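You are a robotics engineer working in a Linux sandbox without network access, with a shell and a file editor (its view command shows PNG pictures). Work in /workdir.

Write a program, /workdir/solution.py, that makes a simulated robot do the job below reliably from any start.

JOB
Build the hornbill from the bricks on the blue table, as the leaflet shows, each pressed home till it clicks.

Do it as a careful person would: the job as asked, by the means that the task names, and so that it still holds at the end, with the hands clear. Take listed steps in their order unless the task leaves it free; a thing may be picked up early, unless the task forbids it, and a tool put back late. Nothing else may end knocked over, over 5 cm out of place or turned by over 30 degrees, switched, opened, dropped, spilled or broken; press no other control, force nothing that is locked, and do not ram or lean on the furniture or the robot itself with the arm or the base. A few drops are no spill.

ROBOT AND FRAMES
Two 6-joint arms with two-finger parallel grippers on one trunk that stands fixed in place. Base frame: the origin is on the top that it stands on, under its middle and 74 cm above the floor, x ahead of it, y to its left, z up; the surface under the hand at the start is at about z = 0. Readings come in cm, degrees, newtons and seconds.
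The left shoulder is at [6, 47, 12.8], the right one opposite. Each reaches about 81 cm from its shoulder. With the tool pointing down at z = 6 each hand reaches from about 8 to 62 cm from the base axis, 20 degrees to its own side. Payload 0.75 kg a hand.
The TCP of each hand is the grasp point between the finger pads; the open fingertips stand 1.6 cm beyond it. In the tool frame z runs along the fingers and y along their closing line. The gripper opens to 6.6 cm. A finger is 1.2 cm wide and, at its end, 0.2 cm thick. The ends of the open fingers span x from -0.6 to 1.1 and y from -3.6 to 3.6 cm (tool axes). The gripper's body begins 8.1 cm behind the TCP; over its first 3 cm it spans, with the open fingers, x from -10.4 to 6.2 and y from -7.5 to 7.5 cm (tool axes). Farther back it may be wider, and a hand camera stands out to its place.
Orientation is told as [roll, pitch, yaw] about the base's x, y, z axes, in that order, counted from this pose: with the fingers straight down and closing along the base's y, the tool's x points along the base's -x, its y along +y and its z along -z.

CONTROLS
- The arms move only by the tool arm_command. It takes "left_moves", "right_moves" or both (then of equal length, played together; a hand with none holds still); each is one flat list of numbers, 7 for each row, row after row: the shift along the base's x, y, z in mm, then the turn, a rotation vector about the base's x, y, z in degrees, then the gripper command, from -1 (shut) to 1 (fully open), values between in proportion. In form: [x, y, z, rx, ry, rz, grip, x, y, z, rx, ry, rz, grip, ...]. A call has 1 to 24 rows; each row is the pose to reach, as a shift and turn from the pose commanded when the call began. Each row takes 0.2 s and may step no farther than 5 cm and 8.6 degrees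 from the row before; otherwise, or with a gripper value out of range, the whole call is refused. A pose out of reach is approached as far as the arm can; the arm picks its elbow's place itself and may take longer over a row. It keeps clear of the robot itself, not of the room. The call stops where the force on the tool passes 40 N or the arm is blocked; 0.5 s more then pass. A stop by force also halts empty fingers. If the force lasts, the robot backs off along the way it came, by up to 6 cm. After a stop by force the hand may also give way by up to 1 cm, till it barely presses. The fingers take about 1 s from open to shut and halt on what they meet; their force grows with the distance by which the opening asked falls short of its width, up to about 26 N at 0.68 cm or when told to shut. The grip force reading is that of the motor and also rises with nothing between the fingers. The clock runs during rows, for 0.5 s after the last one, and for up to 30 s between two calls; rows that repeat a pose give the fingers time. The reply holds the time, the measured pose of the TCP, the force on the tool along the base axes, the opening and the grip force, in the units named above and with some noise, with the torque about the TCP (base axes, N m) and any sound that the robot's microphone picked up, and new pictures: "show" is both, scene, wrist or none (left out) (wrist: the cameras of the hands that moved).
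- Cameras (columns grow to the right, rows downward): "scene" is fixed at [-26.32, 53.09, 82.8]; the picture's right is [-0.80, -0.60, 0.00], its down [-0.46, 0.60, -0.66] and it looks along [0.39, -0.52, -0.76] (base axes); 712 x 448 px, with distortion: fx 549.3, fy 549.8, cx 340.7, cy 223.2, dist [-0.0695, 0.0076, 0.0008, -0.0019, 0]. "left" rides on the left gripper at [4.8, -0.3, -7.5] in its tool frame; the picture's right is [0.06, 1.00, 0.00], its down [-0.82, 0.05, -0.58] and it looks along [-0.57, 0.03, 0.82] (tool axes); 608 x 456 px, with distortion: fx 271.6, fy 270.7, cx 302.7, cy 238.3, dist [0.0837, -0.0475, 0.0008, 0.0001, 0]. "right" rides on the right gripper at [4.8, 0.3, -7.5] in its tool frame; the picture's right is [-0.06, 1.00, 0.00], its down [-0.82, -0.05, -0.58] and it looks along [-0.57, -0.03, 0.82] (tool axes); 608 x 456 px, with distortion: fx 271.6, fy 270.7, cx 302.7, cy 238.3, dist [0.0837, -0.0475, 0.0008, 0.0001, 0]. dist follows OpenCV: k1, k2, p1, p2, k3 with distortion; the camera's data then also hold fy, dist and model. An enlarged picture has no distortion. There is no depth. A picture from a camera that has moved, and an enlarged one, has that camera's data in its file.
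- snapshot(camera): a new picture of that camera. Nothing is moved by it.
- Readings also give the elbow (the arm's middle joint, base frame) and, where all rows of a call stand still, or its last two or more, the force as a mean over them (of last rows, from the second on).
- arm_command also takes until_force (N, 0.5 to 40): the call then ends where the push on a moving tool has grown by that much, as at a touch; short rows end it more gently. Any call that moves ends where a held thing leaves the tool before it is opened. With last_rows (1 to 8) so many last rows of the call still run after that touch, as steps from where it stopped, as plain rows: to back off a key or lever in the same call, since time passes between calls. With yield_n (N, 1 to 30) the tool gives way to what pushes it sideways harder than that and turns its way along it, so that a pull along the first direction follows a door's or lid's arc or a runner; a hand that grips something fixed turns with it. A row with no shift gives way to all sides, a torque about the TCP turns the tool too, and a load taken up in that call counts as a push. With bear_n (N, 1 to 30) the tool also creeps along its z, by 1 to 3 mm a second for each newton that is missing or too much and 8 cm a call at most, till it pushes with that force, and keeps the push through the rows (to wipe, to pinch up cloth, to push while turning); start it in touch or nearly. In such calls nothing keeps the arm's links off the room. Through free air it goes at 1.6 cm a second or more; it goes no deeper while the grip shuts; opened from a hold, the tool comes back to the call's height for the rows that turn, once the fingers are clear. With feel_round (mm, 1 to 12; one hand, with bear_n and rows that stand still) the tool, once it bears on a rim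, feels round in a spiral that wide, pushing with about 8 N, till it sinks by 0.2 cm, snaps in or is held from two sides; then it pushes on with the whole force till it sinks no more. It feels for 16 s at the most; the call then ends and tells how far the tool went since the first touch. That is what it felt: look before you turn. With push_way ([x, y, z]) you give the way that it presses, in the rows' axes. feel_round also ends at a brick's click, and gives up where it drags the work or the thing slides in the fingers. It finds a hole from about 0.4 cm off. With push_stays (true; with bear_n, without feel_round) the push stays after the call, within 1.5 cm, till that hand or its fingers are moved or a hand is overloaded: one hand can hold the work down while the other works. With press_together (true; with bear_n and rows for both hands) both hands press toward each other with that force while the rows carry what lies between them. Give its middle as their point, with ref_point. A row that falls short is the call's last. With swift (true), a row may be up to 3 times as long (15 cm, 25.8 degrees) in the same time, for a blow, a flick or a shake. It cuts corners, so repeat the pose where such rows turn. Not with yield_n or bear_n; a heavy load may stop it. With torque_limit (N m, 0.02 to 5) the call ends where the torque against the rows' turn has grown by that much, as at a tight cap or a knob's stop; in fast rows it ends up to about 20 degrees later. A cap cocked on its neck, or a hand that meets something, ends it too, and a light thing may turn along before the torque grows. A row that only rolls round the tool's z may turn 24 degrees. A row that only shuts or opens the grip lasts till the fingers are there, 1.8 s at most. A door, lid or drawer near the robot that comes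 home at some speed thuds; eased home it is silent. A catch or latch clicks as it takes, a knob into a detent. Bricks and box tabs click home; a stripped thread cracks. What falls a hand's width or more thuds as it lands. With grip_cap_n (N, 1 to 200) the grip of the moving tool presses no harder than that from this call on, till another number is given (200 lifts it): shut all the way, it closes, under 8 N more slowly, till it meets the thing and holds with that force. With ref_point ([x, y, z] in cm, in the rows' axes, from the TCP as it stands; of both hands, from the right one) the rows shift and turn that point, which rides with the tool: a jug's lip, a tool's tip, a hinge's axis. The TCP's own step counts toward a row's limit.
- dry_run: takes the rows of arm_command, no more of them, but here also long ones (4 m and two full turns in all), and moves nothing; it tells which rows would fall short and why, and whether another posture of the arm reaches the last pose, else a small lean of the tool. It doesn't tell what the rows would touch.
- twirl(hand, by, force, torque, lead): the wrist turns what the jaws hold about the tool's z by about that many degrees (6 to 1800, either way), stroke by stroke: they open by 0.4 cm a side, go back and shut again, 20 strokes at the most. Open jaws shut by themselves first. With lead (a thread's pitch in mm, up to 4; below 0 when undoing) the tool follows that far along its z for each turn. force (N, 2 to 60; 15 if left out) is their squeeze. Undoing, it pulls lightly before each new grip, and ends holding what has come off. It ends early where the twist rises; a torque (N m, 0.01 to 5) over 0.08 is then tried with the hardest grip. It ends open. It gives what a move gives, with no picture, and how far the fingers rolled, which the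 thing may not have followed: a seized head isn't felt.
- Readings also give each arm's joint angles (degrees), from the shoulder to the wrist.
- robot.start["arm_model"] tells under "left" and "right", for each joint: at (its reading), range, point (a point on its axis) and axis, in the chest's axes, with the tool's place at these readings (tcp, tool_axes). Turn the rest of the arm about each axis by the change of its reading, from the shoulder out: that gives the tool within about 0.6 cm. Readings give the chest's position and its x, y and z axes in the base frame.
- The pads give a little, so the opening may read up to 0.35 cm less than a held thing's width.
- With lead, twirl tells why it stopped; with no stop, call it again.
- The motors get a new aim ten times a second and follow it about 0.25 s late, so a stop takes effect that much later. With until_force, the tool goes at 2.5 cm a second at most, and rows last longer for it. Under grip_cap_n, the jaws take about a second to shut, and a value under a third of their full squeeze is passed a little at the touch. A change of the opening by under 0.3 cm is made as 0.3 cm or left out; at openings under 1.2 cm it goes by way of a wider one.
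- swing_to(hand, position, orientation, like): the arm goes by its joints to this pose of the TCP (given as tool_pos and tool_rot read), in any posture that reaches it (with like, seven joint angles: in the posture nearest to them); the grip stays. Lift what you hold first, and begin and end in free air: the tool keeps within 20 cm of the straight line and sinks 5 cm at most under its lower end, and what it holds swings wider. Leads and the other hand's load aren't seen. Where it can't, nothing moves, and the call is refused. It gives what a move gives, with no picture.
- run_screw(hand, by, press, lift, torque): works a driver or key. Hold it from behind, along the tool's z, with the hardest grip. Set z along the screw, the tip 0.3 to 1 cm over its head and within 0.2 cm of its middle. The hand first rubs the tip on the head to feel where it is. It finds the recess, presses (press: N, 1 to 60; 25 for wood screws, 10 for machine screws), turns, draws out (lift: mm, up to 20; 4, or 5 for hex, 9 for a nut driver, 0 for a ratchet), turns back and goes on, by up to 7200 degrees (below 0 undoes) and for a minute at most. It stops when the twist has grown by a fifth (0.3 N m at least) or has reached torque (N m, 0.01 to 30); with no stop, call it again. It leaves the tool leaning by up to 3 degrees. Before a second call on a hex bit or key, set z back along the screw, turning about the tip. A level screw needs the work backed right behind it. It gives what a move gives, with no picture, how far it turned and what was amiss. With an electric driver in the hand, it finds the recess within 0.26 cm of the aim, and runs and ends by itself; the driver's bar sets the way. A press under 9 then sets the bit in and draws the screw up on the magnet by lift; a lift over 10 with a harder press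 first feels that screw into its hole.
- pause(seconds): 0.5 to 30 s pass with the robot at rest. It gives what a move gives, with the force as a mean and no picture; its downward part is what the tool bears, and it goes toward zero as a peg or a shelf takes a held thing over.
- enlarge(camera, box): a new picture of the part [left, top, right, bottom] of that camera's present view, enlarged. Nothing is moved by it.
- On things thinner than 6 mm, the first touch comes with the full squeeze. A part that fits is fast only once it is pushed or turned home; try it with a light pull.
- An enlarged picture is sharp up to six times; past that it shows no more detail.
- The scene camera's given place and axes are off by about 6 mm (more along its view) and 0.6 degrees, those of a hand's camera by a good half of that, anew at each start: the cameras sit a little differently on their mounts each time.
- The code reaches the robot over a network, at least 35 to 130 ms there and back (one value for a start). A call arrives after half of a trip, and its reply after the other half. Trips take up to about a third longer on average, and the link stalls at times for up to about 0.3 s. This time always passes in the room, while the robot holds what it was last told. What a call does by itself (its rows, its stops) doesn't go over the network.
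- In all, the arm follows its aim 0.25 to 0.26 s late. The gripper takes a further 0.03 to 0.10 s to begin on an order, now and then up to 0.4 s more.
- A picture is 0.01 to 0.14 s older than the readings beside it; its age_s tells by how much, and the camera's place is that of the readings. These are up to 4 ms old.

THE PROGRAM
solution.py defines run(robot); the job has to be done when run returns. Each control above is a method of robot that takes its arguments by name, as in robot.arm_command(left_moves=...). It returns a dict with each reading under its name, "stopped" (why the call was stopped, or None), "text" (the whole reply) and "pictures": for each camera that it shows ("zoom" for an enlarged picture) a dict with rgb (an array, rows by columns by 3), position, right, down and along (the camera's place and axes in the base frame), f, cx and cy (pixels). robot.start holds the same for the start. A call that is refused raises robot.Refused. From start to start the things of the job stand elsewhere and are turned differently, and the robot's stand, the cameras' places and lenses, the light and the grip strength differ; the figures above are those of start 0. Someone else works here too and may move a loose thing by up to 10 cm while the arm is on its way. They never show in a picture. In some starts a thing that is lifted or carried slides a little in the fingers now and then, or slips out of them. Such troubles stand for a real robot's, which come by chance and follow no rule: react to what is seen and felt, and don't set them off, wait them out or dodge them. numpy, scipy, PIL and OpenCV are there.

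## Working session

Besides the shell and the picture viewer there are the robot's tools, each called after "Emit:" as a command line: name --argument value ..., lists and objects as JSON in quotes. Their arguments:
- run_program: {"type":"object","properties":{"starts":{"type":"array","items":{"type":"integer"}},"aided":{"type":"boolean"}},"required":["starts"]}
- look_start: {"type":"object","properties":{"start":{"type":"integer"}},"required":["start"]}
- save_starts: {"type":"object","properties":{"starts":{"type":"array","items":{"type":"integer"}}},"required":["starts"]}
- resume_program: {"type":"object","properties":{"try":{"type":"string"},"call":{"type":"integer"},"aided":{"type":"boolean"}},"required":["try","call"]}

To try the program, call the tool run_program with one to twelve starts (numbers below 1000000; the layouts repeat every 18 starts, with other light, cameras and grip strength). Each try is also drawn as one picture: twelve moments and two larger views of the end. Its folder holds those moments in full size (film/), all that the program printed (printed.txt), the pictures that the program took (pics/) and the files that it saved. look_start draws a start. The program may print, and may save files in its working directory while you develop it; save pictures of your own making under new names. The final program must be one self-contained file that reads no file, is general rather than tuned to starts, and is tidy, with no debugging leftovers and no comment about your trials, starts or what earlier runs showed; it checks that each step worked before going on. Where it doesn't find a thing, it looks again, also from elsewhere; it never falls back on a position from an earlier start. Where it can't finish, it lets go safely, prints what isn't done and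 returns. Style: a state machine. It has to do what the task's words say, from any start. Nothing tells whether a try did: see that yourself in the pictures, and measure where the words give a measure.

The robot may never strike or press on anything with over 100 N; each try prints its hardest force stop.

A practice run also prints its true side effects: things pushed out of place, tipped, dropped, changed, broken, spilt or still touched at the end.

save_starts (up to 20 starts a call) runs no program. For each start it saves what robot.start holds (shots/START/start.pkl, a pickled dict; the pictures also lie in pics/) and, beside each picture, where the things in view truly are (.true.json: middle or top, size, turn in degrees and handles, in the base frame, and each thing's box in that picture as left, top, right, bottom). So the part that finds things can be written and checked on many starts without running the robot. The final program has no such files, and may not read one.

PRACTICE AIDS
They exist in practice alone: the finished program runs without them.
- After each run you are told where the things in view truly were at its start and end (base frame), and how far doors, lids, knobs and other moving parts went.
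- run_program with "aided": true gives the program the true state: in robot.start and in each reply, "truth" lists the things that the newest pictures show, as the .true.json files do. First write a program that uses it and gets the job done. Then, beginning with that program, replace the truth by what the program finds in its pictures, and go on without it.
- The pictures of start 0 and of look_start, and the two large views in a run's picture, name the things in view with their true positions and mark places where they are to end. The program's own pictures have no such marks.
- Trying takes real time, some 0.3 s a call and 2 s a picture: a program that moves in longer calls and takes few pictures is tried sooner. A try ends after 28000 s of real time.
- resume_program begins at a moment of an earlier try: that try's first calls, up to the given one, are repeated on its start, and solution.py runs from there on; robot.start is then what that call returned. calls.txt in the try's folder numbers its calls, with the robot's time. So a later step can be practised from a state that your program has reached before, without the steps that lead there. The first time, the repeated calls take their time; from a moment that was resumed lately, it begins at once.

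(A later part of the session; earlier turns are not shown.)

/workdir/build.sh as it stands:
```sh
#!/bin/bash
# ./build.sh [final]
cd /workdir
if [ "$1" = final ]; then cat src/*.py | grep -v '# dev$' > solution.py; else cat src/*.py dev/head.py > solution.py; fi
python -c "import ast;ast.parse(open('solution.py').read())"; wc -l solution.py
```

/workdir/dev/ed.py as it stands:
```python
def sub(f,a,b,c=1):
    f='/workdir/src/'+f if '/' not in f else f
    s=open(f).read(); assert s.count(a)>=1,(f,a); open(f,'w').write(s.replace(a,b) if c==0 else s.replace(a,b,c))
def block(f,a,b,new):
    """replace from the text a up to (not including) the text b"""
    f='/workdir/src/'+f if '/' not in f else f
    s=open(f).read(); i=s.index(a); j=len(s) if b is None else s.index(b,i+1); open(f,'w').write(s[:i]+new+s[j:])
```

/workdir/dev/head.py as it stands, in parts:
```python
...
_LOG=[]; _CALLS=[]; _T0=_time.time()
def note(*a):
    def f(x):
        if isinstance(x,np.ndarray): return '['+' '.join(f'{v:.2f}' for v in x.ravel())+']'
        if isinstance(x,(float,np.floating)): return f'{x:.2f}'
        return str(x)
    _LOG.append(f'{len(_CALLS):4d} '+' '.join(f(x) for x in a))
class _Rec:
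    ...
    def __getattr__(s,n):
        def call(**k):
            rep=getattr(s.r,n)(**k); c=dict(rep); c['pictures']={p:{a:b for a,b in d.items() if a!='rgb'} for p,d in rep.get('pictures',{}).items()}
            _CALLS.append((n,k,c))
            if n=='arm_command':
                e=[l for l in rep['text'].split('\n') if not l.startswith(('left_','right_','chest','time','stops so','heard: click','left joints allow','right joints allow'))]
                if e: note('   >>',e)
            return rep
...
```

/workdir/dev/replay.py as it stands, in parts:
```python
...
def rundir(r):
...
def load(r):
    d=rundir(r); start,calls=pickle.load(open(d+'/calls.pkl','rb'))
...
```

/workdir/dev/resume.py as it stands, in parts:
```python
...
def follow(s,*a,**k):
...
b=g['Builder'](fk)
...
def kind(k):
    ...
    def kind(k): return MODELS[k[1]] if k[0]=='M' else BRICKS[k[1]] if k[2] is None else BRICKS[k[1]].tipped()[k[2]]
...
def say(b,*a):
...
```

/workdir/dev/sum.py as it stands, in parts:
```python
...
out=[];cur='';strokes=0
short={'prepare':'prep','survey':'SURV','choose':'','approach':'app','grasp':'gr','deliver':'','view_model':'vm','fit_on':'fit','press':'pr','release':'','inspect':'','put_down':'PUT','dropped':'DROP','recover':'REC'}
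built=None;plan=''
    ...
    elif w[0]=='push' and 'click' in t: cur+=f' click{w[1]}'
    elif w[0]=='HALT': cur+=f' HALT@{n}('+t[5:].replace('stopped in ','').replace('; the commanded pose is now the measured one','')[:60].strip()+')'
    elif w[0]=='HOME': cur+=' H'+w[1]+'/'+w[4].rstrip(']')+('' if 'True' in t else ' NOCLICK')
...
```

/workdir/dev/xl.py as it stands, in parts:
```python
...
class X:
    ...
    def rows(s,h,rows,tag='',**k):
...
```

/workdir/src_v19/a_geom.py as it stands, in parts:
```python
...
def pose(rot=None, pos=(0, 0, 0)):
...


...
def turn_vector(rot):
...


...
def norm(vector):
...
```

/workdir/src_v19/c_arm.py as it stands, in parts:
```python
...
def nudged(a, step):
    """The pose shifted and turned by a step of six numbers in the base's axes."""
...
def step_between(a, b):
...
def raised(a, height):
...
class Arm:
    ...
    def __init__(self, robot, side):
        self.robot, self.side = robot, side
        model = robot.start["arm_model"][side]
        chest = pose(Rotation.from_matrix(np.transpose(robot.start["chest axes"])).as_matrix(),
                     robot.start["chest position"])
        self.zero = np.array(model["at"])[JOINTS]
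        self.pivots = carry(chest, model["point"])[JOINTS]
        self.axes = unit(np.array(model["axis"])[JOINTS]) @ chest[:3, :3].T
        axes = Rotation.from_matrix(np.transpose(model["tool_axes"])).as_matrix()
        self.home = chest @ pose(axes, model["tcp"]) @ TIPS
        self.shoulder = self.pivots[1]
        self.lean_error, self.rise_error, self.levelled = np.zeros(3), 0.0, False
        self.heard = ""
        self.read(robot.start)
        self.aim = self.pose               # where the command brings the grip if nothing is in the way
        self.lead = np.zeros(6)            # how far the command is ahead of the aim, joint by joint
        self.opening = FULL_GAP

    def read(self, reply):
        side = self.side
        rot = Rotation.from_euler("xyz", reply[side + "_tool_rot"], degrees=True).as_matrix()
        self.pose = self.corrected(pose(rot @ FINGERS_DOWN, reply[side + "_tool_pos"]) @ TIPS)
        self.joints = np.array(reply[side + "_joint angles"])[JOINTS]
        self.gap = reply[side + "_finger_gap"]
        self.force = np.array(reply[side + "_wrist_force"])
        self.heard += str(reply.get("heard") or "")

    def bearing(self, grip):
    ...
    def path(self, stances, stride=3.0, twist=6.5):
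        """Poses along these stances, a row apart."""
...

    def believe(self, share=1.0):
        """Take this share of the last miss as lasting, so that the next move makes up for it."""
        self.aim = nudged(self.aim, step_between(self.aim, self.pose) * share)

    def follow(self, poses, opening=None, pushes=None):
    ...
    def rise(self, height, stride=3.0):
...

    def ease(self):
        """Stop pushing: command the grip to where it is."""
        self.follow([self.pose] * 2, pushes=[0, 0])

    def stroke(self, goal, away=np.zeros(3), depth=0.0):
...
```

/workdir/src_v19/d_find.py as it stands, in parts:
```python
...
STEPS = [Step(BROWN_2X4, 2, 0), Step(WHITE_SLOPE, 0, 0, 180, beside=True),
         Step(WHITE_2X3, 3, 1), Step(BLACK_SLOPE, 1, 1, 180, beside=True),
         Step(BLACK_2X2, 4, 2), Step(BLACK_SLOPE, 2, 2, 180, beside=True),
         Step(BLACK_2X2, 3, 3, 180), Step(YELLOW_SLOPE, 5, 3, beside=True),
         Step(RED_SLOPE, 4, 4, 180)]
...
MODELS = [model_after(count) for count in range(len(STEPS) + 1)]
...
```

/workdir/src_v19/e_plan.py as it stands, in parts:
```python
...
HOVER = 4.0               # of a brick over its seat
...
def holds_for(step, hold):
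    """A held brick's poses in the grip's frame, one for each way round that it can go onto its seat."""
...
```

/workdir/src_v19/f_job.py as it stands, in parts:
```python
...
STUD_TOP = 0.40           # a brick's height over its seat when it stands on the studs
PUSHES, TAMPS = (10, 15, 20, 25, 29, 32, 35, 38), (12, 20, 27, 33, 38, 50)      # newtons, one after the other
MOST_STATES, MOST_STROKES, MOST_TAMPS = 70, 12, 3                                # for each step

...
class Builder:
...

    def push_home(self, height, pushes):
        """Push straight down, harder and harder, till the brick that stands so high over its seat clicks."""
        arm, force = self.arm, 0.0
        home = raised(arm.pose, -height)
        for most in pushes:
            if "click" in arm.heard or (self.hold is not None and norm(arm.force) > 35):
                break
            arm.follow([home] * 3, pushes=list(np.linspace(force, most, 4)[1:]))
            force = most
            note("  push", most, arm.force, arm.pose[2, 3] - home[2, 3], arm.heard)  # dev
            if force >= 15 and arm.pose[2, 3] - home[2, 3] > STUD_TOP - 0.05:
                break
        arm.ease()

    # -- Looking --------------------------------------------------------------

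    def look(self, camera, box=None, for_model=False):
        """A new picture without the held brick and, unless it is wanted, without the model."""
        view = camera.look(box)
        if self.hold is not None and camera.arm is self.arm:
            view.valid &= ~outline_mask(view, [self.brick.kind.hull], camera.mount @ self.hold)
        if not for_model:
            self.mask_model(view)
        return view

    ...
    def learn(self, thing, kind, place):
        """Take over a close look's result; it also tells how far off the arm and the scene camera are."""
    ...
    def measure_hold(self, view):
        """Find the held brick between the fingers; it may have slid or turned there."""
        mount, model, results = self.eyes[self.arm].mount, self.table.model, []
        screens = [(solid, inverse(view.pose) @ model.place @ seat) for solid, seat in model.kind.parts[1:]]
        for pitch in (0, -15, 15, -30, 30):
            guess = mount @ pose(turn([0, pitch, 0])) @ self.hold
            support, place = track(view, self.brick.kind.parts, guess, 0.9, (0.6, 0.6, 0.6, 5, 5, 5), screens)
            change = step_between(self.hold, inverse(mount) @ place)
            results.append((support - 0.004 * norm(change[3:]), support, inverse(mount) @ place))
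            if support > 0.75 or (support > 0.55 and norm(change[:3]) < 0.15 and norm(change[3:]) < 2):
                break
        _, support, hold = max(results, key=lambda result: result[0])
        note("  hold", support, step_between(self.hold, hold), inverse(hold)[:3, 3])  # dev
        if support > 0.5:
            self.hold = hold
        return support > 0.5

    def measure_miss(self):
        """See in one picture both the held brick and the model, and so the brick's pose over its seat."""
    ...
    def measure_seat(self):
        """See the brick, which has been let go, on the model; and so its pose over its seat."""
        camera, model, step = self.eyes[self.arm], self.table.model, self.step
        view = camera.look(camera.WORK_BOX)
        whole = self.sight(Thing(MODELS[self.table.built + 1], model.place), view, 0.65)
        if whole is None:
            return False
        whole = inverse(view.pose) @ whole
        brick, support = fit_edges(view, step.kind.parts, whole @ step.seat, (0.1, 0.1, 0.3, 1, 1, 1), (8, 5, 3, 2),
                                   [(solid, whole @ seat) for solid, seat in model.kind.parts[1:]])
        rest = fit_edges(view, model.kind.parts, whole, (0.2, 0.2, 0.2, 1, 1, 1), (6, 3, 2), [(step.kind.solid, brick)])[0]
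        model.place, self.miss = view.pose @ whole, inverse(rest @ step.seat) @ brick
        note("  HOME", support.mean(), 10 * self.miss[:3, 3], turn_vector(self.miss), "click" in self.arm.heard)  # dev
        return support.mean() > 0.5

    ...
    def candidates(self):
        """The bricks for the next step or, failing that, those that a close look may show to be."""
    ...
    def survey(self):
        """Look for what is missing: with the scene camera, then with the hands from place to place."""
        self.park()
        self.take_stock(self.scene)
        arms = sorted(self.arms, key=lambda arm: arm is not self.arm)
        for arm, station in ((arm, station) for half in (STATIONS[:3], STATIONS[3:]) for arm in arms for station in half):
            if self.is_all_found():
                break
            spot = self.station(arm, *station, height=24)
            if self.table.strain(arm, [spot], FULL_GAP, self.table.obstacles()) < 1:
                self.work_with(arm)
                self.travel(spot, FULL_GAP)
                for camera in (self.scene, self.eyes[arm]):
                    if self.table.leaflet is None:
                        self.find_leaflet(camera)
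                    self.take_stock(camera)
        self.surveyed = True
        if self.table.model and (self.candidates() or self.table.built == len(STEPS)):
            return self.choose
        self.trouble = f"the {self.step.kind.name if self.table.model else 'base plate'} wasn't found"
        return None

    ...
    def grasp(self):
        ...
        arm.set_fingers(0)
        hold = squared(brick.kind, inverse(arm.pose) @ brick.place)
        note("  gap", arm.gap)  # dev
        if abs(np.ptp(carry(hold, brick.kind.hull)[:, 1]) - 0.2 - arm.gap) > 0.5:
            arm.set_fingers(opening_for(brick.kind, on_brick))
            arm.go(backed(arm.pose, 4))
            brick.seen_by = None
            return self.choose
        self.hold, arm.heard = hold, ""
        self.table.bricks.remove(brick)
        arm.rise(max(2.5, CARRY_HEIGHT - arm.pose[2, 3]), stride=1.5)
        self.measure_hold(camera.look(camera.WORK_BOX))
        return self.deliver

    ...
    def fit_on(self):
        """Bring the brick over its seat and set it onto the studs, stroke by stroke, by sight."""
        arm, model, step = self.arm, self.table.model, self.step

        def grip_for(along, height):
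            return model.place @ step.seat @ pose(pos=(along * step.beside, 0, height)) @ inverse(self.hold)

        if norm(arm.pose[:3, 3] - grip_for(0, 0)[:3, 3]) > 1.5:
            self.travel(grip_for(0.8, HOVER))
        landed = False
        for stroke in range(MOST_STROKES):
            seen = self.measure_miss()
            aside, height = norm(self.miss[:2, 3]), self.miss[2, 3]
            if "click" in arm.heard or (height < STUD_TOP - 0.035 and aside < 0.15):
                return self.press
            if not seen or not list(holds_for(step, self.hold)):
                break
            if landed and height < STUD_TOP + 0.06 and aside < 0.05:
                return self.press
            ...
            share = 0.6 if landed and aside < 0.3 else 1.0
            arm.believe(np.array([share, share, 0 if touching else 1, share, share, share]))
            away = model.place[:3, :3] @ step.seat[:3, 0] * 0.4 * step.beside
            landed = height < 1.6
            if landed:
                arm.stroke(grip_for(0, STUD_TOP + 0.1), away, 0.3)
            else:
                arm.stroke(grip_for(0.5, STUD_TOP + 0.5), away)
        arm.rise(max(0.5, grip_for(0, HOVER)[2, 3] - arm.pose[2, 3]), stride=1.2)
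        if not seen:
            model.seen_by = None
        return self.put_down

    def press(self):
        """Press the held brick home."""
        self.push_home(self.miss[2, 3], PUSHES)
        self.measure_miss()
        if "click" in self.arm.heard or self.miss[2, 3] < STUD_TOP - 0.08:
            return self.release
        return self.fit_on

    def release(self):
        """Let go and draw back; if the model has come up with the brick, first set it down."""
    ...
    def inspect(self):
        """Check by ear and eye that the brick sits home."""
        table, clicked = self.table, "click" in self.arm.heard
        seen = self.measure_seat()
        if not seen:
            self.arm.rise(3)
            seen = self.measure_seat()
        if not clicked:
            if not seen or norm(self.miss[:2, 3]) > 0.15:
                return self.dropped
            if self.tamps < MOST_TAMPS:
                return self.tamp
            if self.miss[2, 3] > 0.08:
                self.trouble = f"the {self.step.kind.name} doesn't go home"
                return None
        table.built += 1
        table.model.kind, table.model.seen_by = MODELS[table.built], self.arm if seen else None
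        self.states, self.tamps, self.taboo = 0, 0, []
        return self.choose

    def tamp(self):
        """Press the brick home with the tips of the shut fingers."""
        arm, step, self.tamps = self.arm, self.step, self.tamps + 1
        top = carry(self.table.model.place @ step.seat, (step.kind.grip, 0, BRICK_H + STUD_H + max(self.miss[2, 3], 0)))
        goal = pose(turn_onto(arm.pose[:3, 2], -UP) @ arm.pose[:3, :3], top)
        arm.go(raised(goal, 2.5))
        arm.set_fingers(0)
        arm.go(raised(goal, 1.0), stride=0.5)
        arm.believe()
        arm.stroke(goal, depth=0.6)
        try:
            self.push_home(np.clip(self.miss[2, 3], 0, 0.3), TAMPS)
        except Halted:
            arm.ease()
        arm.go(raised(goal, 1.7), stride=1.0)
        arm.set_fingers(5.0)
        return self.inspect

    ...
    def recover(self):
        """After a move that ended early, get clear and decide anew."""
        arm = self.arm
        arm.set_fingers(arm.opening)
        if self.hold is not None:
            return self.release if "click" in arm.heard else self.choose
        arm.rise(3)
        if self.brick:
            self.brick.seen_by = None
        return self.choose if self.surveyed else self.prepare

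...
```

```bash
cd /workdir && python - <<'E'
import glob,re,numpy as np
np.set_printoptions(precision=1,suppress=True,linewidth=200)
# first and second stroke errors
for f in sorted(glob.glob('runs/019*/log.txt')):
    step=None;k=0;rows={}
    for l in open(f):
        if ' state ' in l:
            w=l.split(); step=int(w[4])+1
        if 'MISS' in l:
            v=re.findall(r'\[([^\]]*)\]',l); m=np.array(v[0].split(),float); F=np.array(v[2].split(),float)
            rows.setdefault(step,[]).append('(%.1f %.1f %.1f F%.0f)'%(*m,F[2]))
    print(f)
    for s,r in rows.items(): print('  ',s,' '.join(r))
E
```

```text
runs/019_start0/log.txt
   1 (1.6 -2.5 34.5 F2) (-0.0 1.3 10.0 F2) (0.1 0.1 3.5 F4) (0.1 0.0 0.0 F1)
   2 (6.0 0.5 32.8 F-1) (1.7 -0.1 12.9 F-0) (1.2 0.8 4.3 F11) (0.1 0.0 3.6 F3) (0.2 0.0 0.2 F1)
   3 (1.6 -4.1 34.4 F-0) (-0.6 7.6 4.8 F2) (-0.2 0.1 3.9 F3) (-0.2 0.1 0.4 F-0)
   4 (10.8 -0.2 27.4 F2) (0.3 0.2 7.7 F2) (0.1 0.7 4.2 F6) (0.6 0.9 4.2 F8) (0.3 -0.1 2.9 F6) (0.6 -0.1 -0.8 F0)
   5 (-3.3 -0.6 25.4 F-1) (-4.3 -1.8 6.7 F2) (0.3 -0.0 3.0 F3) (0.3 0.0 -0.3 F-2)
   6 (3.5 2.6 29.2 F0) (5.6 -2.2 7.2 F1) (0.6 0.5 5.2 F2) (1.0 0.8 3.6 F9) (0.6 -0.1 3.3 F2) (0.7 -0.2 -0.4 F-1)
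   7 (0.3 0.4 32.0 F-2) (-3.0 -0.7 9.4 F2) (0.6 -0.1 3.2 F5) (0.6 -0.1 -0.2 F-1)
   8 (2.6 -8.2 36.4 F2) (6.8 1.1 5.0 F2) (0.2 0.0 3.7 F3) (0.2 0.0 0.2 F-0)
   9 (-3.4 1.2 35.4 F-3) (5.9 1.2 5.9 F1) (0.8 0.1 3.9 F2) (-0.6 0.5 4.2 F1) (0.2 -0.1 3.7 F3) (0.2 -0.1 0.1 F-3)
runs/019_start4/log.txt
   1 (4.3 1.5 41.6 F1) (-2.0 1.4 7.9 F1) (0.1 -0.1 3.4 F4) (0.1 -0.1 -0.0 F0)
   2 (5.4 -0.9 48.8 F2) (6.3 -3.3 9.8 F2) (0.0 -0.0 3.1 F7) (0.1 0.0 -0.1 F0)
   3 (-1.0 -3.0 32.2 F-0) (4.1 -0.8 8.3 F2) (-0.1 1.2 4.3 F7) (0.7 -0.7 4.3 F10) (0.1 0.0 3.5 F4) (-0.1 0.0 0.1 F-1)
   4 (7.0 -2.2 48.3 F2) (5.4 -0.8 8.1 F2) (0.7 1.9 4.1 F11) (0.8 0.8 4.1 F10) (0.3 0.0 3.1 F5) (-0.3 0.2 0.2 F-0)
   5 (5.2 -1.7 46.4 F0) (-0.9 2.2 8.8 F2) (0.2 1.2 4.0 F10) (0.1 0.1 2.8 F7) (0.0 0.1 -0.0 F-2)
   6 (4.1 1.3 45.3 F2) (6.4 -1.4 10.6 F3) (1.0 -0.7 4.1 F5) (1.0 -0.5 4.0 F8) (1.0 -0.6 3.9 F8) (0.8 -0.2 3.4 F-1)
   7 (0.0 1.1 28.6 F-2) (-1.3 -1.5 8.8 F2) (0.2 -0.6 5.2 F5) (0.2 -0.2 3.1 F9) (-0.3 -0.0 0.1 F1)
   8 (10.9 0.5 36.9 F3) (4.4 3.5 8.2 F3) (-0.6 0.7 3.8 F8) (2.5 0.4 3.6 F8) (0.3 -0.7 4.2 F7) (1.6 0.3 3.9 F6) (0.3 0.0 4.0 F9) (-0.6 -0.2 3.9 F-2) (-0.6 -0.2 3.9 F-2) (4.4 0.1 4.3 F8) (0.2 1.0 4.0 F6) (1.1 -0.7 3.7 F7) (1.4 0.5 3.7 F6) (-0.0 0.4 3.7 F6) (-0.6 0.1 -0.3 F-0)
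   9 (1.4 1.2 47.4 F1) (-3.6 -3.2 5.0 F2) (-0.3 -0.1 3.0 F5) (-0.3 -0.1 -0.1 F-0)
runs/019_start7/log.txt
   1 (2.8 -0.7 40.4 F-0) (-0.5 -0.2 9.1 F2) (0.1 0.0 3.4 F4) (0.1 -0.1 -0.0 F-0)
   2 (5.0 2.6 49.5 F2) (6.7 1.8 8.5 F1) (-0.1 0.7 4.3 F7) (-1.4 -4.3 16.7 F26) (10.8 1.9 4.4 F24) (5.3 -2.1 4.1 F0) (0.0 0.7 4.4 F13) (0.3 -0.0 2.9 F10) (0.4 0.1 0.1 F1)
   3 (0.8 -2.1 45.1 F-1) (-0.5 1.3 5.1 F4) (0.9 0.6 4.2 F10) (-0.4 -1.0 4.3 F9) (1.4 -0.4 4.5 F12) (-0.0 0.1 3.5 F4) (-0.1 0.1 0.3 F-1)
   4 (5.0 3.2 46.6 F1) (5.3 -0.1 9.7 F2) (0.2 -0.1 2.9 F5) (-0.1 -0.0 0.2 F-2)
   5 (-0.2 -1.4 35.4 F-2) (1.5 -0.6 8.0 F2) (0.2 0.1 3.1 F4) (0.2 0.1 -0.2 F0)
   6 (2.7 1.8 45.9 F2) (6.8 2.9 10.0 F2) (0.8 0.0 2.9 F3) (0.6 -0.0 -0.6 F-1)
   7 (-1.9 -0.7 47.3 F1) (2.0 2.1 6.2 F2) (-0.6 -0.6 3.9 F7) (-0.2 -1.0 3.9 F9) (0.2 -0.1 3.2 F5) (0.5 -0.0 -0.4 F-2)
   8 (8.2 0.1 34.2 F2) (5.2 2.4 7.4 F1) (1.3 0.5 3.7 F8) (0.5 1.1 4.0 F6) (1.4 0.7 4.5 F9) (1.6 -0.4 4.4 F6) (0.8 0.2 4.2 F8) (0.8 0.6 4.5 F5) (1.3 -0.8 4.1 F9) (0.2 0.1 3.1 F4) (-0.3 0.1 0.1 F-1)
   9 (-6.0 1.8 45.0 F2) (2.4 -0.9 7.9 F2) (0.2 0.1 3.6 F3) (0.2 0.1 3.5 F-1)
runs/019_start9/log.txt
   1 (-1.2 -3.1 31.3 F2) (4.3 0.4 8.5 F1) (-1.3 0.3 4.3 F5) (-1.3 -0.3 4.3 F6) (0.1 -0.8 4.1 F8) (0.1 0.1 3.2 F6) (0.1 0.0 -0.1 F-0)
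   2 (5.6 0.5 40.6 F1) (4.6 -2.3 7.0 F2) (0.3 0.0 3.2 F4) (0.4 0.0 -0.0 F-2)
   3 (-1.6 0.2 33.8 F-2) (0.6 -1.6 7.9 F2) (0.1 0.0 3.2 F5) (-0.0 0.1 -0.1 F-0)
   4 (8.5 1.2 38.5 F2) (1.7 -0.2 8.2 F1) (0.3 -0.1 3.3 F3) (0.3 -0.1 -0.3 F-1)
   5 (-2.6 -0.9 27.6 F-2) (1.6 0.2 6.4 F2) (0.5 -0.3 4.0 F2) (-0.1 -0.6 4.8 F2) (0.2 0.0 3.0 F4) (0.2 -0.0 -0.2 F4)
   6 (7.1 -2.0 44.5 F-2) (1.7 0.9 8.2 F2) (1.3 -0.2 3.4 F4) (0.4 -0.0 -0.5 F-0)
   7 (2.9 3.0 42.4 F-2) (-6.0 0.7 8.8 F2) (0.2 0.1 2.6 F7) (0.4 -0.0 -0.4 F0)
   8 (7.8 -3.7 42.0 F0) (4.5 0.2 7.9 F1) (0.5 0.0 3.3 F2) (0.6 0.2 0.2 F-1)
   9 (-1.0 3.4 45.6 F-3) (-2.4 0.3 4.5 F5) (1.9 -0.1 4.1 F12) (0.9 2.0 4.2 F9) (-0.2 0.1 2.8 F10) (0.5 -0.0 -0.1 F1)
```

```bash
cd /workdir && cat > dev/strokes.py <<'E'
import glob,re,sys,numpy as np
sys.path.insert(0,'/workdir/dev')
from replay import load,rundir
def rows(r):
    st,calls,pic=load(r); out=[]; step=None; d=None
    for l in open(rundir(r)+'/log.txt'):
        v=[np.array(x.split(),float) for x in re.findall(r'\[([-\d. ]+)\]',l)]
        w=l.split()
        if ' state ' in l: step=int(w[4])+1; side=w[3]; state=w[2]
        elif 'sight' in l: d=v[0]
        elif w[1:2]==['hold']: h=v[0]
        elif 'MISS' in l and state=='fit_on':
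            n=int(w[0]); rep=[c[2] for c in calls[:n] if c[0]=='arm_command'][-1]; yaw=np.radians(rep[side+'_tool_rot'][2])
            R=np.array([[np.cos(yaw),np.sin(yaw)],[-np.sin(yaw),np.cos(yaw)]])
            out.append((step,n,side,v[0],R@v[3][:2],v[3][2],10*R@d[:2],d[5],v[2][2],v[1]))
    return out
if __name__=='__main__':
    np.set_printoptions(precision=1,suppress=True,linewidth=200,floatmode='fixed')
    for s,n,side,m,lag,lz,d,dy,F,rot in rows(sys.argv[1]):
        if len(sys.argv)<3 or str(s) in sys.argv[2:]: print(s,n,side[0],'miss',m,'rot',rot,'lag',lag,lz,'plate',d,dy,'F',F)
E
python dev/strokes.py 19/7 8 3; python dev/strokes.py 19/4 8 6 4;  python dev/strokes.py 19/9 1 9
```

```text
3 164 r miss [ 0.8 -2.1 45.1] rot [ 0.8 -1.1  0.9] lag [ 1.7 -3.0] 5.33 plate [ 0.5 -0.8] -0.32 F -1.3
3 166 r miss [-0.5  1.3  5.1] rot [ 0.7  1.5 -1.4] lag [-0.5  1.5] -1.66 plate [-0.2  0.2] 0.24 F 4.0
3 168 r miss [0.9 0.6 4.2] rot [-0.0  0.0  0.2] lag [-0.3  0.9] 2.27 plate [-1.1  0.4] -0.11 F 10.3
3 170 r miss [-0.4 -1.0  4.3] rot [ 0.1 -0.2 -0.1] lag [ 0.4 -0.5] 2.65 plate [0.7 0.5] -0.01 F 9.0
3 172 r miss [ 1.4 -0.4  4.5] rot [0.4 0.8 0.2] lag [ 1.0 -1.1] 3.54 plate [-0.6 -0.5] -0.11 F 12.1
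3 174 r miss [-0.0  0.1  3.5] rot [-0.1  0.1  0.1] lag [-1.0 -0.2] 1.5 plate [-0.9 -0.4] -0.09 F 4.4
8 386 r miss [ 8.2  0.1 34.2] rot [-0.3  0.5 -1.0] lag [1.5 0.1] -4.79 plate [ 0.9 -1.6] -0.07 F 2.3
8 388 r miss [5.2 2.4 7.4] rot [-0.0  0.0 -0.2] lag [0.0 2.4] -2.23 plate [-0.2 -0.1] 0.23 F 1.3
8 390 r miss [1.3 0.5 3.7] rot [ 0.3 -0.6 -0.3] lag [1.2 0.7] 1.76 plate [0.1 0.1] 0.05 F 7.9
8 392 r miss [0.5 1.1 4.0] rot [-0.2  0.6  0.4] lag [-0.4  0.7] 1.6 plate [-1.1 -0.1] -0.32 F 6.5
8 394 r miss [1.4 0.7 4.5] rot [ 0.3 -0.1 -0.2] lag [-0.7  0.7] 2.13 plate [-2.0 -0.1] 0.11 F 9.2
8 396 r miss [ 1.6 -0.4  4.4] rot [ 0.1 -0.3  0.2] lag [ 0.9 -0.7] 2.48 plate [-0.5 -0.3] -0.31 F 6.4
8 398 r miss [0.8 0.2 4.2] rot [-0.1  0.5  0.2] lag [0.2 0.3] 2.26 plate [-0.8  0.3] 0.02 F 7.6
8 400 r miss [0.8 0.6 4.5] rot [-0.1 -0.8  0.1] lag [-0.6  0.6] 2.14 plate [-1.8  0.0] 0.12 F 4.7
8 402 r miss [ 1.3 -0.8  4.1] rot [0.0 1.0 0.0] lag [-0.2 -0.9] 2.34 plate [-1.3 -0.2] -0.21 F 8.8
8 404 r miss [0.2 0.1 3.1] rot [-0.0 -0.4  0.3] lag [-0.0 -0.4] 1.34 plate [-0.1 -0.3] -0.24 F 3.9
4 190 r miss [ 7.0 -2.2 48.3] rot [ 1.1 -1.8  0.6] lag [0.9 1.5] 8.31 plate [-0.7 -1.2] -0.09 F 1.9
4 192 r miss [ 5.4 -0.8  8.1] rot [ 0.1  0.7 -0.4] lag [0.1 0.1] -1.4 plate [ 0.4 -0.9] -0.2 F 2.1
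4 194 r miss [0.7 1.9 4.1] rot [0.2 0.1 0.1] lag [ 0.0 -1.9] 2.39 plate [0.2 0.1] -0.0 F 10.8
4 196 r miss [0.8 0.8 4.1] rot [-0.0 -0.9 -0.3] lag [-1.1  0.1] 1.93 plate [0.1 0.9] -0.1 F 9.8
4 198 r miss [0.3 0.0 3.1] rot [-0.0  1.1  0.0] lag [0.4 0.1] 1.09 plate [0.2 0.2] 0.22 F 5.2
6 285 r miss [ 4.1  1.3 45.3] rot [1.4 1.2 0.5] lag [ 4.0 -2.0] 5.59 plate [-0.7 -0.7] 0.05 F 1.5
6 287 r miss [ 6.4 -1.4 10.6] rot [-0.2 -0.2 -0.6] lag [-1.5  1.0] 1.73 plate [-0.0 -0.5] -0.22 F 2.8
6 289 r miss [ 1.0 -0.7  4.1] rot [-1.9 -0.2  1.0] lag [-0.3  0.7] 0.6 plate [-0.3  0.4] -0.25 F 4.8
6 291 r miss [ 1.0 -0.5  4.0] rot [ 0.7 -0.2  0.5] lag [0.8 0.4] 1.79 plate [ 1.7 -0.6] -0.96 F 7.6
6 293 r miss [ 1.0 -0.6  3.9] rot [-0.5 -0.2  0.6] lag [-1.8  0.5] 1.75 plate [-0.8 -0.1] -0.39 F 8.3
8 350 r miss [10.9  0.5 36.9] rot [2.0 0.2 0.6] lag [3.0 1.1] -2.34 plate [-1.4  1.4] 0.16 F 3.1
8 352 r miss [4.4 3.5 8.2] rot [-0.2 -0.5 -0.5] lag [-1.4  3.2] -1.1 plate [-0.7 -0.4] -0.14 F 3.1
8 354 r miss [-0.6  0.7  3.8] rot [0.1 0.7 0.0] lag [0.3 0.7] 1.57 plate [0.3 0.1] -0.04 F 7.9
8 356 r miss [2.5 0.4 3.6] rot [0.1 0.7 0.1] lag [0.1 0.4] 2.05 plate [-2.2  0.1] -0.17 F 8.2
8 358 r miss [ 0.3 -0.7  4.2] rot [ 0.1 -0.8  0.1] lag [ 0.2 -1.0] 1.65 plate [-0.9 -0.1] 0.0 F 7.0
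8 360 r miss [1.6 0.3 3.9] rot [-0.2  0.3 -0.2] lag [-0.4  0.4] 1.79 plate [-1.8 -0.0] 0.03 F 6.5
8 362 r miss [0.3 0.0 4.0] rot [ 0.1  0.5 -0.0] lag [0.2 0.0] 2.01 plate [0.2 0.3] -0.22 F 9.0
8 367 r miss [-0.6 -0.2  3.9] rot [0.1 1.2 0.5] lag [-3.0 -0.4] 0.34 plate [0.0 0.0] -0.02 F -2.1
8 369 r miss [4.4 0.1 4.3] rot [ 0.2 -1.7 -0.2] lag [3.9 0.1] 2.22 plate [ 0.1 -0.1] -0.0 F 8.4
8 371 r miss [0.2 1.0 4.0] rot [-0.4  0.2 -0.3] lag [0.1 1.2] 1.41 plate [-0.5  0.2] 0.08 F 6.4
8 373 r miss [ 1.1 -0.7  3.7] rot [0.3 0.2 0.4] lag [-0.6 -1.2] 2.32 plate [-1.6 -0.3] -0.44 F 7.0
8 375 r miss [1.4 0.5 3.7] rot [-0.1  0.2 -0.4] lag [-0.3  1.2] 1.56 plate [-1.8  0.4] 0.33 F 6.2
8 377 r miss [-0.0  0.4  3.7] rot [0.1 0.1 0.0] lag [-0.1  0.0] 1.49 plate [-0.2 -0.3] -0.0 F 6.0
1 41 r miss [-1.2 -3.1 31.3] rot [-0.2 -0.5 -0.1] lag [-2.0 -1.8] -8.91 plate [-1.2  1.5] 0.35 F 1.9
1 43 r miss [4.3 0.4 8.5] rot [ 0.4 -0.7 -1.4] lag [4.3 0.8] -0.62 plate [0.0 0.2] 0.0 F 1.3
1 45 r miss [-1.3  0.3  4.3] rot [-0.0  0.3  0.4] lag [-1.3  0.2] 2.29 plate [ 0.0 -0.1] 0.03 F 5.1
1 47 r miss [-1.3 -0.3  4.3] rot [-0.1  0.2 -0.3] lag [-1.3 -0.3] 2.33 plate [0.1 0.1] 0.02 F 6.0
1 49 r miss [ 0.1 -0.8  4.1] rot [0.2 0.1 0.2] lag [ 0.1 -0.5] 2.01 plate [0.0 0.4] 0.11 F 8.0
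1 51 r miss [0.1 0.1 3.2] rot [-0.1 -0.2 -0.1] lag [ 0.2 -0.3] 1.29 plate [ 0.1 -0.4] -0.08 F 6.3
9 374 r miss [-1.0  3.4 45.6] rot [-0.9 -2.5 -1.8] lag [-0.3  3.5] 5.6 plate [ 1.1 -1.4] 0.2 F -2.6
9 376 r miss [-2.4  0.3  4.5] rot [ 0.7 -0.2  0.5] lag [-1.9  0.1] -5.09 plate [0.2 0.1] -0.16 F 5.2
9 378 r miss [ 1.9 -0.1  4.1] rot [ 0.5  0.1 -0.1] lag [1.1 0.5] 2.16 plate [-0.8  0.4] -0.04 F 12.4
9 380 r miss [0.9 2.0 4.2] rot [-0.1 -0.0 -0.3] lag [1.0 0.9] 2.33 plate [ 0.2 -1.0] 0.21 F 9.4
9 382 r miss [-0.2  0.1  2.8] rot [-0.2 -0.2  0.1] lag [-0.5 -0.1] 0.64 plate [-0.6 -0.2] 0.02 F 9.7
```

```bash
cd /workdir && python - <<'E'
import sys,glob; sys.path.insert(0,'dev')
from replay import load
from collections import Counter
c=Counter()
for r in ('18/0','18/4','18/7','18/9','19/4','19/7','19/0','19/9'):
    st,calls,pic=load(r)
    for name,kw,rep in calls: c[name,str(rep.get('heard','<nokey>'))]+=1
print(c)
st,calls,pic=load('19/4')
for name,kw,rep in calls:
    if name=='enlarge': print(rep.keys(), rep['text'][:400]); break
E
```

```text
Counter({('arm_command', '<nokey>'): 3479, ('enlarge', '<nokey>'): 2759, ('dry_run', '<nokey>'): 1697, ('snapshot', '<nokey>'): 626, ('arm_command', 'click'): 48, ('arm_command', 'pop'): 4, ('arm_command', 'thud'): 3, ('arm_command', 'pop, click'): 1})
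dict_keys(['stopped', 'text', '2.01 times; it has an f, cx and cy of its own', 'pictures']) 2.01 times; it has an f, cx and cy of its own
```

```bash
cd /workdir && python - <<'E'
import sys; sys.path.insert(0,'dev')
from ed import *
sub('c_arm.py','''        self.heard = ""
''','''        self.clicks = 0                    # heard during its moves, less the pops of bricks that came loose again
''')
sub('c_arm.py','''        self.heard += str(reply.get("heard") or "")
''','''        sounds = str(reply.get("heard"))
        self.clicks += sounds.count("click") - sounds.count("pop")
''')
sub('c_arm.py','''    def believe(self, share=1.0):
        """Take this share of the last miss as lasting, so that the next move makes up for it."""
        self.aim = nudged(self.aim, step_between(self.aim, self.pose) * share)
''','''    def believe(self, share=1.0, drift=np.zeros(6)):
        """Take this share of the last miss, less a drift after it, as lasting: the next move makes up for it."""
        self.aim = nudged(self.aim, (step_between(self.aim, self.pose) - drift) * share)
''')
sub('c_arm.py','''    def ease(self):
        """Stop pushing: command the grip to where it is."""
        self.follow([self.pose] * 2, pushes=[0, 0])
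''','''    def push(self, goal, before, force):
        """Change the downward push toward the goal; slowly, since a jerk makes bricks pop loose."""
        pushes = np.linspace(before, force, int(abs(force - before) / 2) + 2)[1:]
        self.follow([goal] * len(pushes), pushes=list(pushes))

    def ease(self):
        """Stop pushing: command the grip to where it is."""
        self.follow([self.pose] * 2, pushes=[0, 0])
''')
block('f_job.py','    def push_home(','    # -- Looking','''    def push_home(self, height, pushes):
        """Push straight down, harder and harder, till the brick that stands so high over its seat clicks."""
        arm, force = self.arm, 0.0
        home = raised(arm.pose, -height)
        for most in pushes:
            if self.has_clicked() and height > SEATED:     # that was a brick farther down
                self.forget_clicks()
            if self.has_clicked() or (self.hold is not None and norm(arm.force) > 35):
                break
            arm.push(home, force, most)
            force, height = most, arm.pose[2, 3] - home[2, 3]
            note("  push", most, arm.force, height, "click" * self.has_clicked())  # dev
            if force >= 15 and height > STUD_TOP - 0.05:
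                break
        arm.push(raised(home, max(height, 0)), force, min(force, LIGHT_PUSH))

    def has_clicked(self):
        return sum(arm.clicks for arm in self.arms) > 0

    def forget_clicks(self):
        for arm in self.arms:
            arm.clicks = 0

''')
sub('f_job.py','''PUSHES, TAMPS = (10, 15, 20, 25, 29, 32, 35, 38), (12, 20, 27, 33, 38, 50)      # newtons, one after the other
''','''SEATED = 0.13             # the most that it may seem to have when it is home
PUSHES, TAMPS = (10, 15, 20, 25, 29, 32, 35, 38), (12, 20, 27, 33, 38, 50)      # newtons, one after the other
LIGHT_PUSH = 6.0          # keeps a brick down while the fingers open
''')
sub('f_job.py','''        self.hold, arm.heard = hold, ""
''','''        self.hold = hold
''')
block('f_job.py','''        landed = False
        for stroke''','''        arm.rise(max(0.5, grip_for(0, HOVER)''','''        landed, clear = False, 0.6
        for stroke in range(MOST_STROKES):
            before = model.place
            seen = self.measure_miss()
            aside, height = norm(self.miss[:2, 3]), self.miss[2, 3]
            if height < STUD_TOP - 0.035 and (aside < 0.15 or self.has_clicked()):
                return self.press
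            if not seen or not list(holds_for(step, self.hold)):
                break
            if landed and height < STUD_TOP + 0.06 and aside < 0.05:
                return self.press
            if stroke == 0 and height > 2:
                self.learn(model, model.kind, model.place)
            if stroke and height > 1.45 and step.beside and self.miss[0, 3] < 0.1:     # it stands on its neighbour
                clear += 0.3
            elif landed and height < STUD_TOP + 0.06:
                dragged = step_between(before, model.place) * (1, 1, 0, 0, 0, 0)
                arm.believe((0.6 if aside < 0.3 else 1.0) * np.array([1, 1, 0, 1, 1, 1]), dragged * (norm(dragged) < 0.3))
            else:
                arm.believe(np.array([1, 1, height > STUD_TOP + 0.06, 1, 1, 1]))
            away = model.place[:3, :3] @ step.seat[:3, 0] * clear * step.beside
            landed = height < 1.45
            if landed:
                arm.stroke(grip_for(-0.06, STUD_TOP + 0.1), away, 0.3)
            else:
                arm.stroke(grip_for(clear, STUD_TOP + 0.5), away)
''')
sub('f_job.py','''        if "click" in self.arm.heard or self.miss[2, 3] < STUD_TOP - 0.08:
            return self.release
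        return self.fit_on
''','''        return self.release if self.has_clicked() or self.miss[2, 3] < STUD_TOP - 0.08 else self.fit_on
''')
block('f_job.py','''        table, clicked = self.table''','''    def tamp(self)''','''        table, clicked = self.table, self.has_clicked()
        seen = self.measure_seat()
        if not seen:
            self.arm.rise(3)
            seen = self.measure_seat()
        if not clicked and (not seen or norm(self.miss[:2, 3]) > 0.15):
            return self.dropped
        is_low = not seen or self.miss[2, 3] < SEATED
        if not (clicked and is_low) and self.tamps < MOST_TAMPS:
            return self.tamp
        if not clicked and not is_low:
            self.trouble = f"the {self.step.kind.name} doesn't go home"
            return None
        table.built += 1
        table.model.kind, table.model.seen_by = MODELS[table.built], self.arm if seen else None
        self.states, self.tamps, self.taboo = 0, 0, []
        self.forget_clicks()
        return self.choose

''')
sub('f_job.py','''turn_vector(self.miss), "click" in self.arm.heard)''','''turn_vector(self.miss), self.has_clicked())''')
sub('f_job.py','''self.release if "click" in arm.heard else self.choose''','''self.release if self.has_clicked() else self.choose''')
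sub('f_job.py','''if self.table.model and (self.candidates() or self.table.built == len(STEPS)):''','''if self.table.model and self.candidates():''')
E
grep -n "heard" src/*.py; sed -i "s/'heard: click',//" dev/head.py; python - <<'E'
import re
s=open('/workdir/dev/sum.py').read()
s=s.replace("""    elif w[0]=='HALT'""","""    elif w[0]=='>>' and ('pop' in t or 'thud' in t): cur+=f' !{t[11:-2]}@{n}'
    elif w[0]=='HALT'""")
s=s.replace("'recover':'REC'","'recover':'REC','tamp':'TAMP'")
open('/workdir/dev/sum.py','w').write(s)
E
cat > dev/x/e2.py <<'E'
def experiment(b):
    a=b.arm; a.clicks=1; b.arms[0].clicks=getattr(b.arms[0],'clicks',0)
    a.push(a.aim,15,6); say(b,'eased')
    b.measure_miss(); print(_LOG[-1])
    b.release(); say(b,'released')
    b.measure_seat(); print(_LOG[-1])
    a.clicks=0
    b.tamp(); say(b,'tamped')
    b.measure_seat()
    print('\n'.join(_LOG[-12:]))
E
python dev/resume.py 19/7 406 dev/x/e2.py
```

```text
src/c_arm.py:47:        self.clicks = 0                    # heard during its moves, less the pops of bricks that came loose again
src/c_arm.py:60:        sounds = str(reply.get("heard"))
ok 101372 built 7 arm right
```

Emit:
resume_program --try "019_start7" --call 406

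```text
start 7: the program ran to its end; ended at 557 s after 19 calls; force stops 2, the hardest at 42 N; side effects: none; picture: runs/021_start7/film.png
truly, at the start (base frame, cm): green base plate middle [17.3, -11.1, 0.5], turned -125.0 degrees; brown two-by-four brick middle [34.5, -17.2, 1.2], turned -148.0 degrees; white two-by-two sloped brick middle [39.4, 5.8, 1.2], turned 105.0 degrees; white two-by-three brick middle [29.3, -5.6, 1.2], turned 16.0 degrees; black two-by-two sloped brick middle [35.4, 29.0, 1.2], turned -127.0 degrees; black two-by-two brick middle [35.7, 11.3, 1.2], turned 169.0 degrees; black two-by-two sloped brick middle [17.9, 2.7, 1.2], turned 85.0 degrees; black two-by-two brick middle [34.7, -26.0, 1.2], turned 156.0 degrees; yellow two-by-three sloped brick middle [3.1, -19.7, 1.2], turned 138.0 degrees; red two-by-two sloped brick middle [32.8, 16.8, 1.2], turned 159.0 degrees; leaflet middle [61.9, 5.3, 13.3], turned -88.0 degrees
truly, at the end (base frame, cm): green base plate middle [17.2, -12.5, 0.5], turned -124.0 degrees; brown two-by-four brick middle [17.2, -12.5, 1.8], turned -124.0 degrees; white two-by-two sloped brick middle [14.5, -16.5, 1.8], turned -124.0 degrees; white two-by-three brick middle [17.6, -11.9, 3.7], turned 56.0 degrees; black two-by-two sloped brick middle [16.3, -13.9, 5.7], turned -124.0 degrees; black two-by-two brick middle [17.2, -12.5, 7.6], turned -34.0 degrees; black two-by-two sloped brick middle [15.4, -15.2, 3.7], turned -124.0 degrees; black two-by-two brick middle [18.1, -11.2, 5.7], turned 146.0 degrees; yellow two-by-three sloped brick middle [19.4, -9.2, 7.6], turned 57.0 degrees; red two-by-two sloped brick middle [32.8, 16.8, 1.2], turned 159.0 degrees; leaflet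 middle [61.9, 5.3, 13.3], turned -88.0 degrees
eased - F [0.1, 0.6, 2.9] M [-0.09, 0.02, -0.05] [19.48, -10.49, 8.66] [-2.5, 2.3, 56.7] 3.05
   2   MISS [-0.41 0.08 0.59] [-0.40 0.71 0.38] F [0.10 0.60 2.90] lag [-0.60 -2.39 0.30]
released - F [-0.2, -1.1, -2.5] M [0.06, -0.04, -0.04] [19.48, -10.42, 12.07] [-2.3, 2.3, 57.4] 4.94
   5   HOME 0.85 [0.15 0.17 -0.54] [-0.27 0.45 0.55] True
tamped - F [0.9, -1.1, -2.9] M [0.06, -0.02, 0.07] [19.58, -10.56, 12.12] [-2.5, 2.0, 57.0] 5.03
   2   sight 0.85 [-0.08 -0.30 0.01 -0.42 0.24 0.25]
   2   MISS [-0.41 0.08 0.59] [-0.40 0.71 0.38] F [0.10 0.60 2.90] lag [-0.60 -2.39 0.30]
   5   sight 0.79 [0.04 0.02 0.00 0.11 -0.23 -0.11]
   5   HOME 0.85 [0.15 0.17 -0.54] [-0.27 0.45 0.55] True
  10   push 12 [-0.10 2.00 8.90] -0.02 
  11   push 20 [0.60 1.60 17.20] -0.02 
  12   push 27 [0.40 2.30 22.40] -0.01 
  13   push 33 [-0.20 0.10 28.70] -0.01 
  14   push 38 [1.00 -0.10 37.20] -0.01 
  15    >> ['stopped in row 4 (right hand): the force on the tool passed its limit at 42 N (the readings are from after the stop); the commanded pose is now the measured one']
  19   sight 0.80 [0.01 -0.00 -0.03 0.13 -0.06 -0.23]
  19   HOME 0.85 [-0.11 0.21 -0.18] [-0.08 0.05 0.59] False
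real 395 cpu 2 strokes 1 halts 0
```

```bash
cd /workdir && ./build.sh
```

```text
1737 solution.py
```

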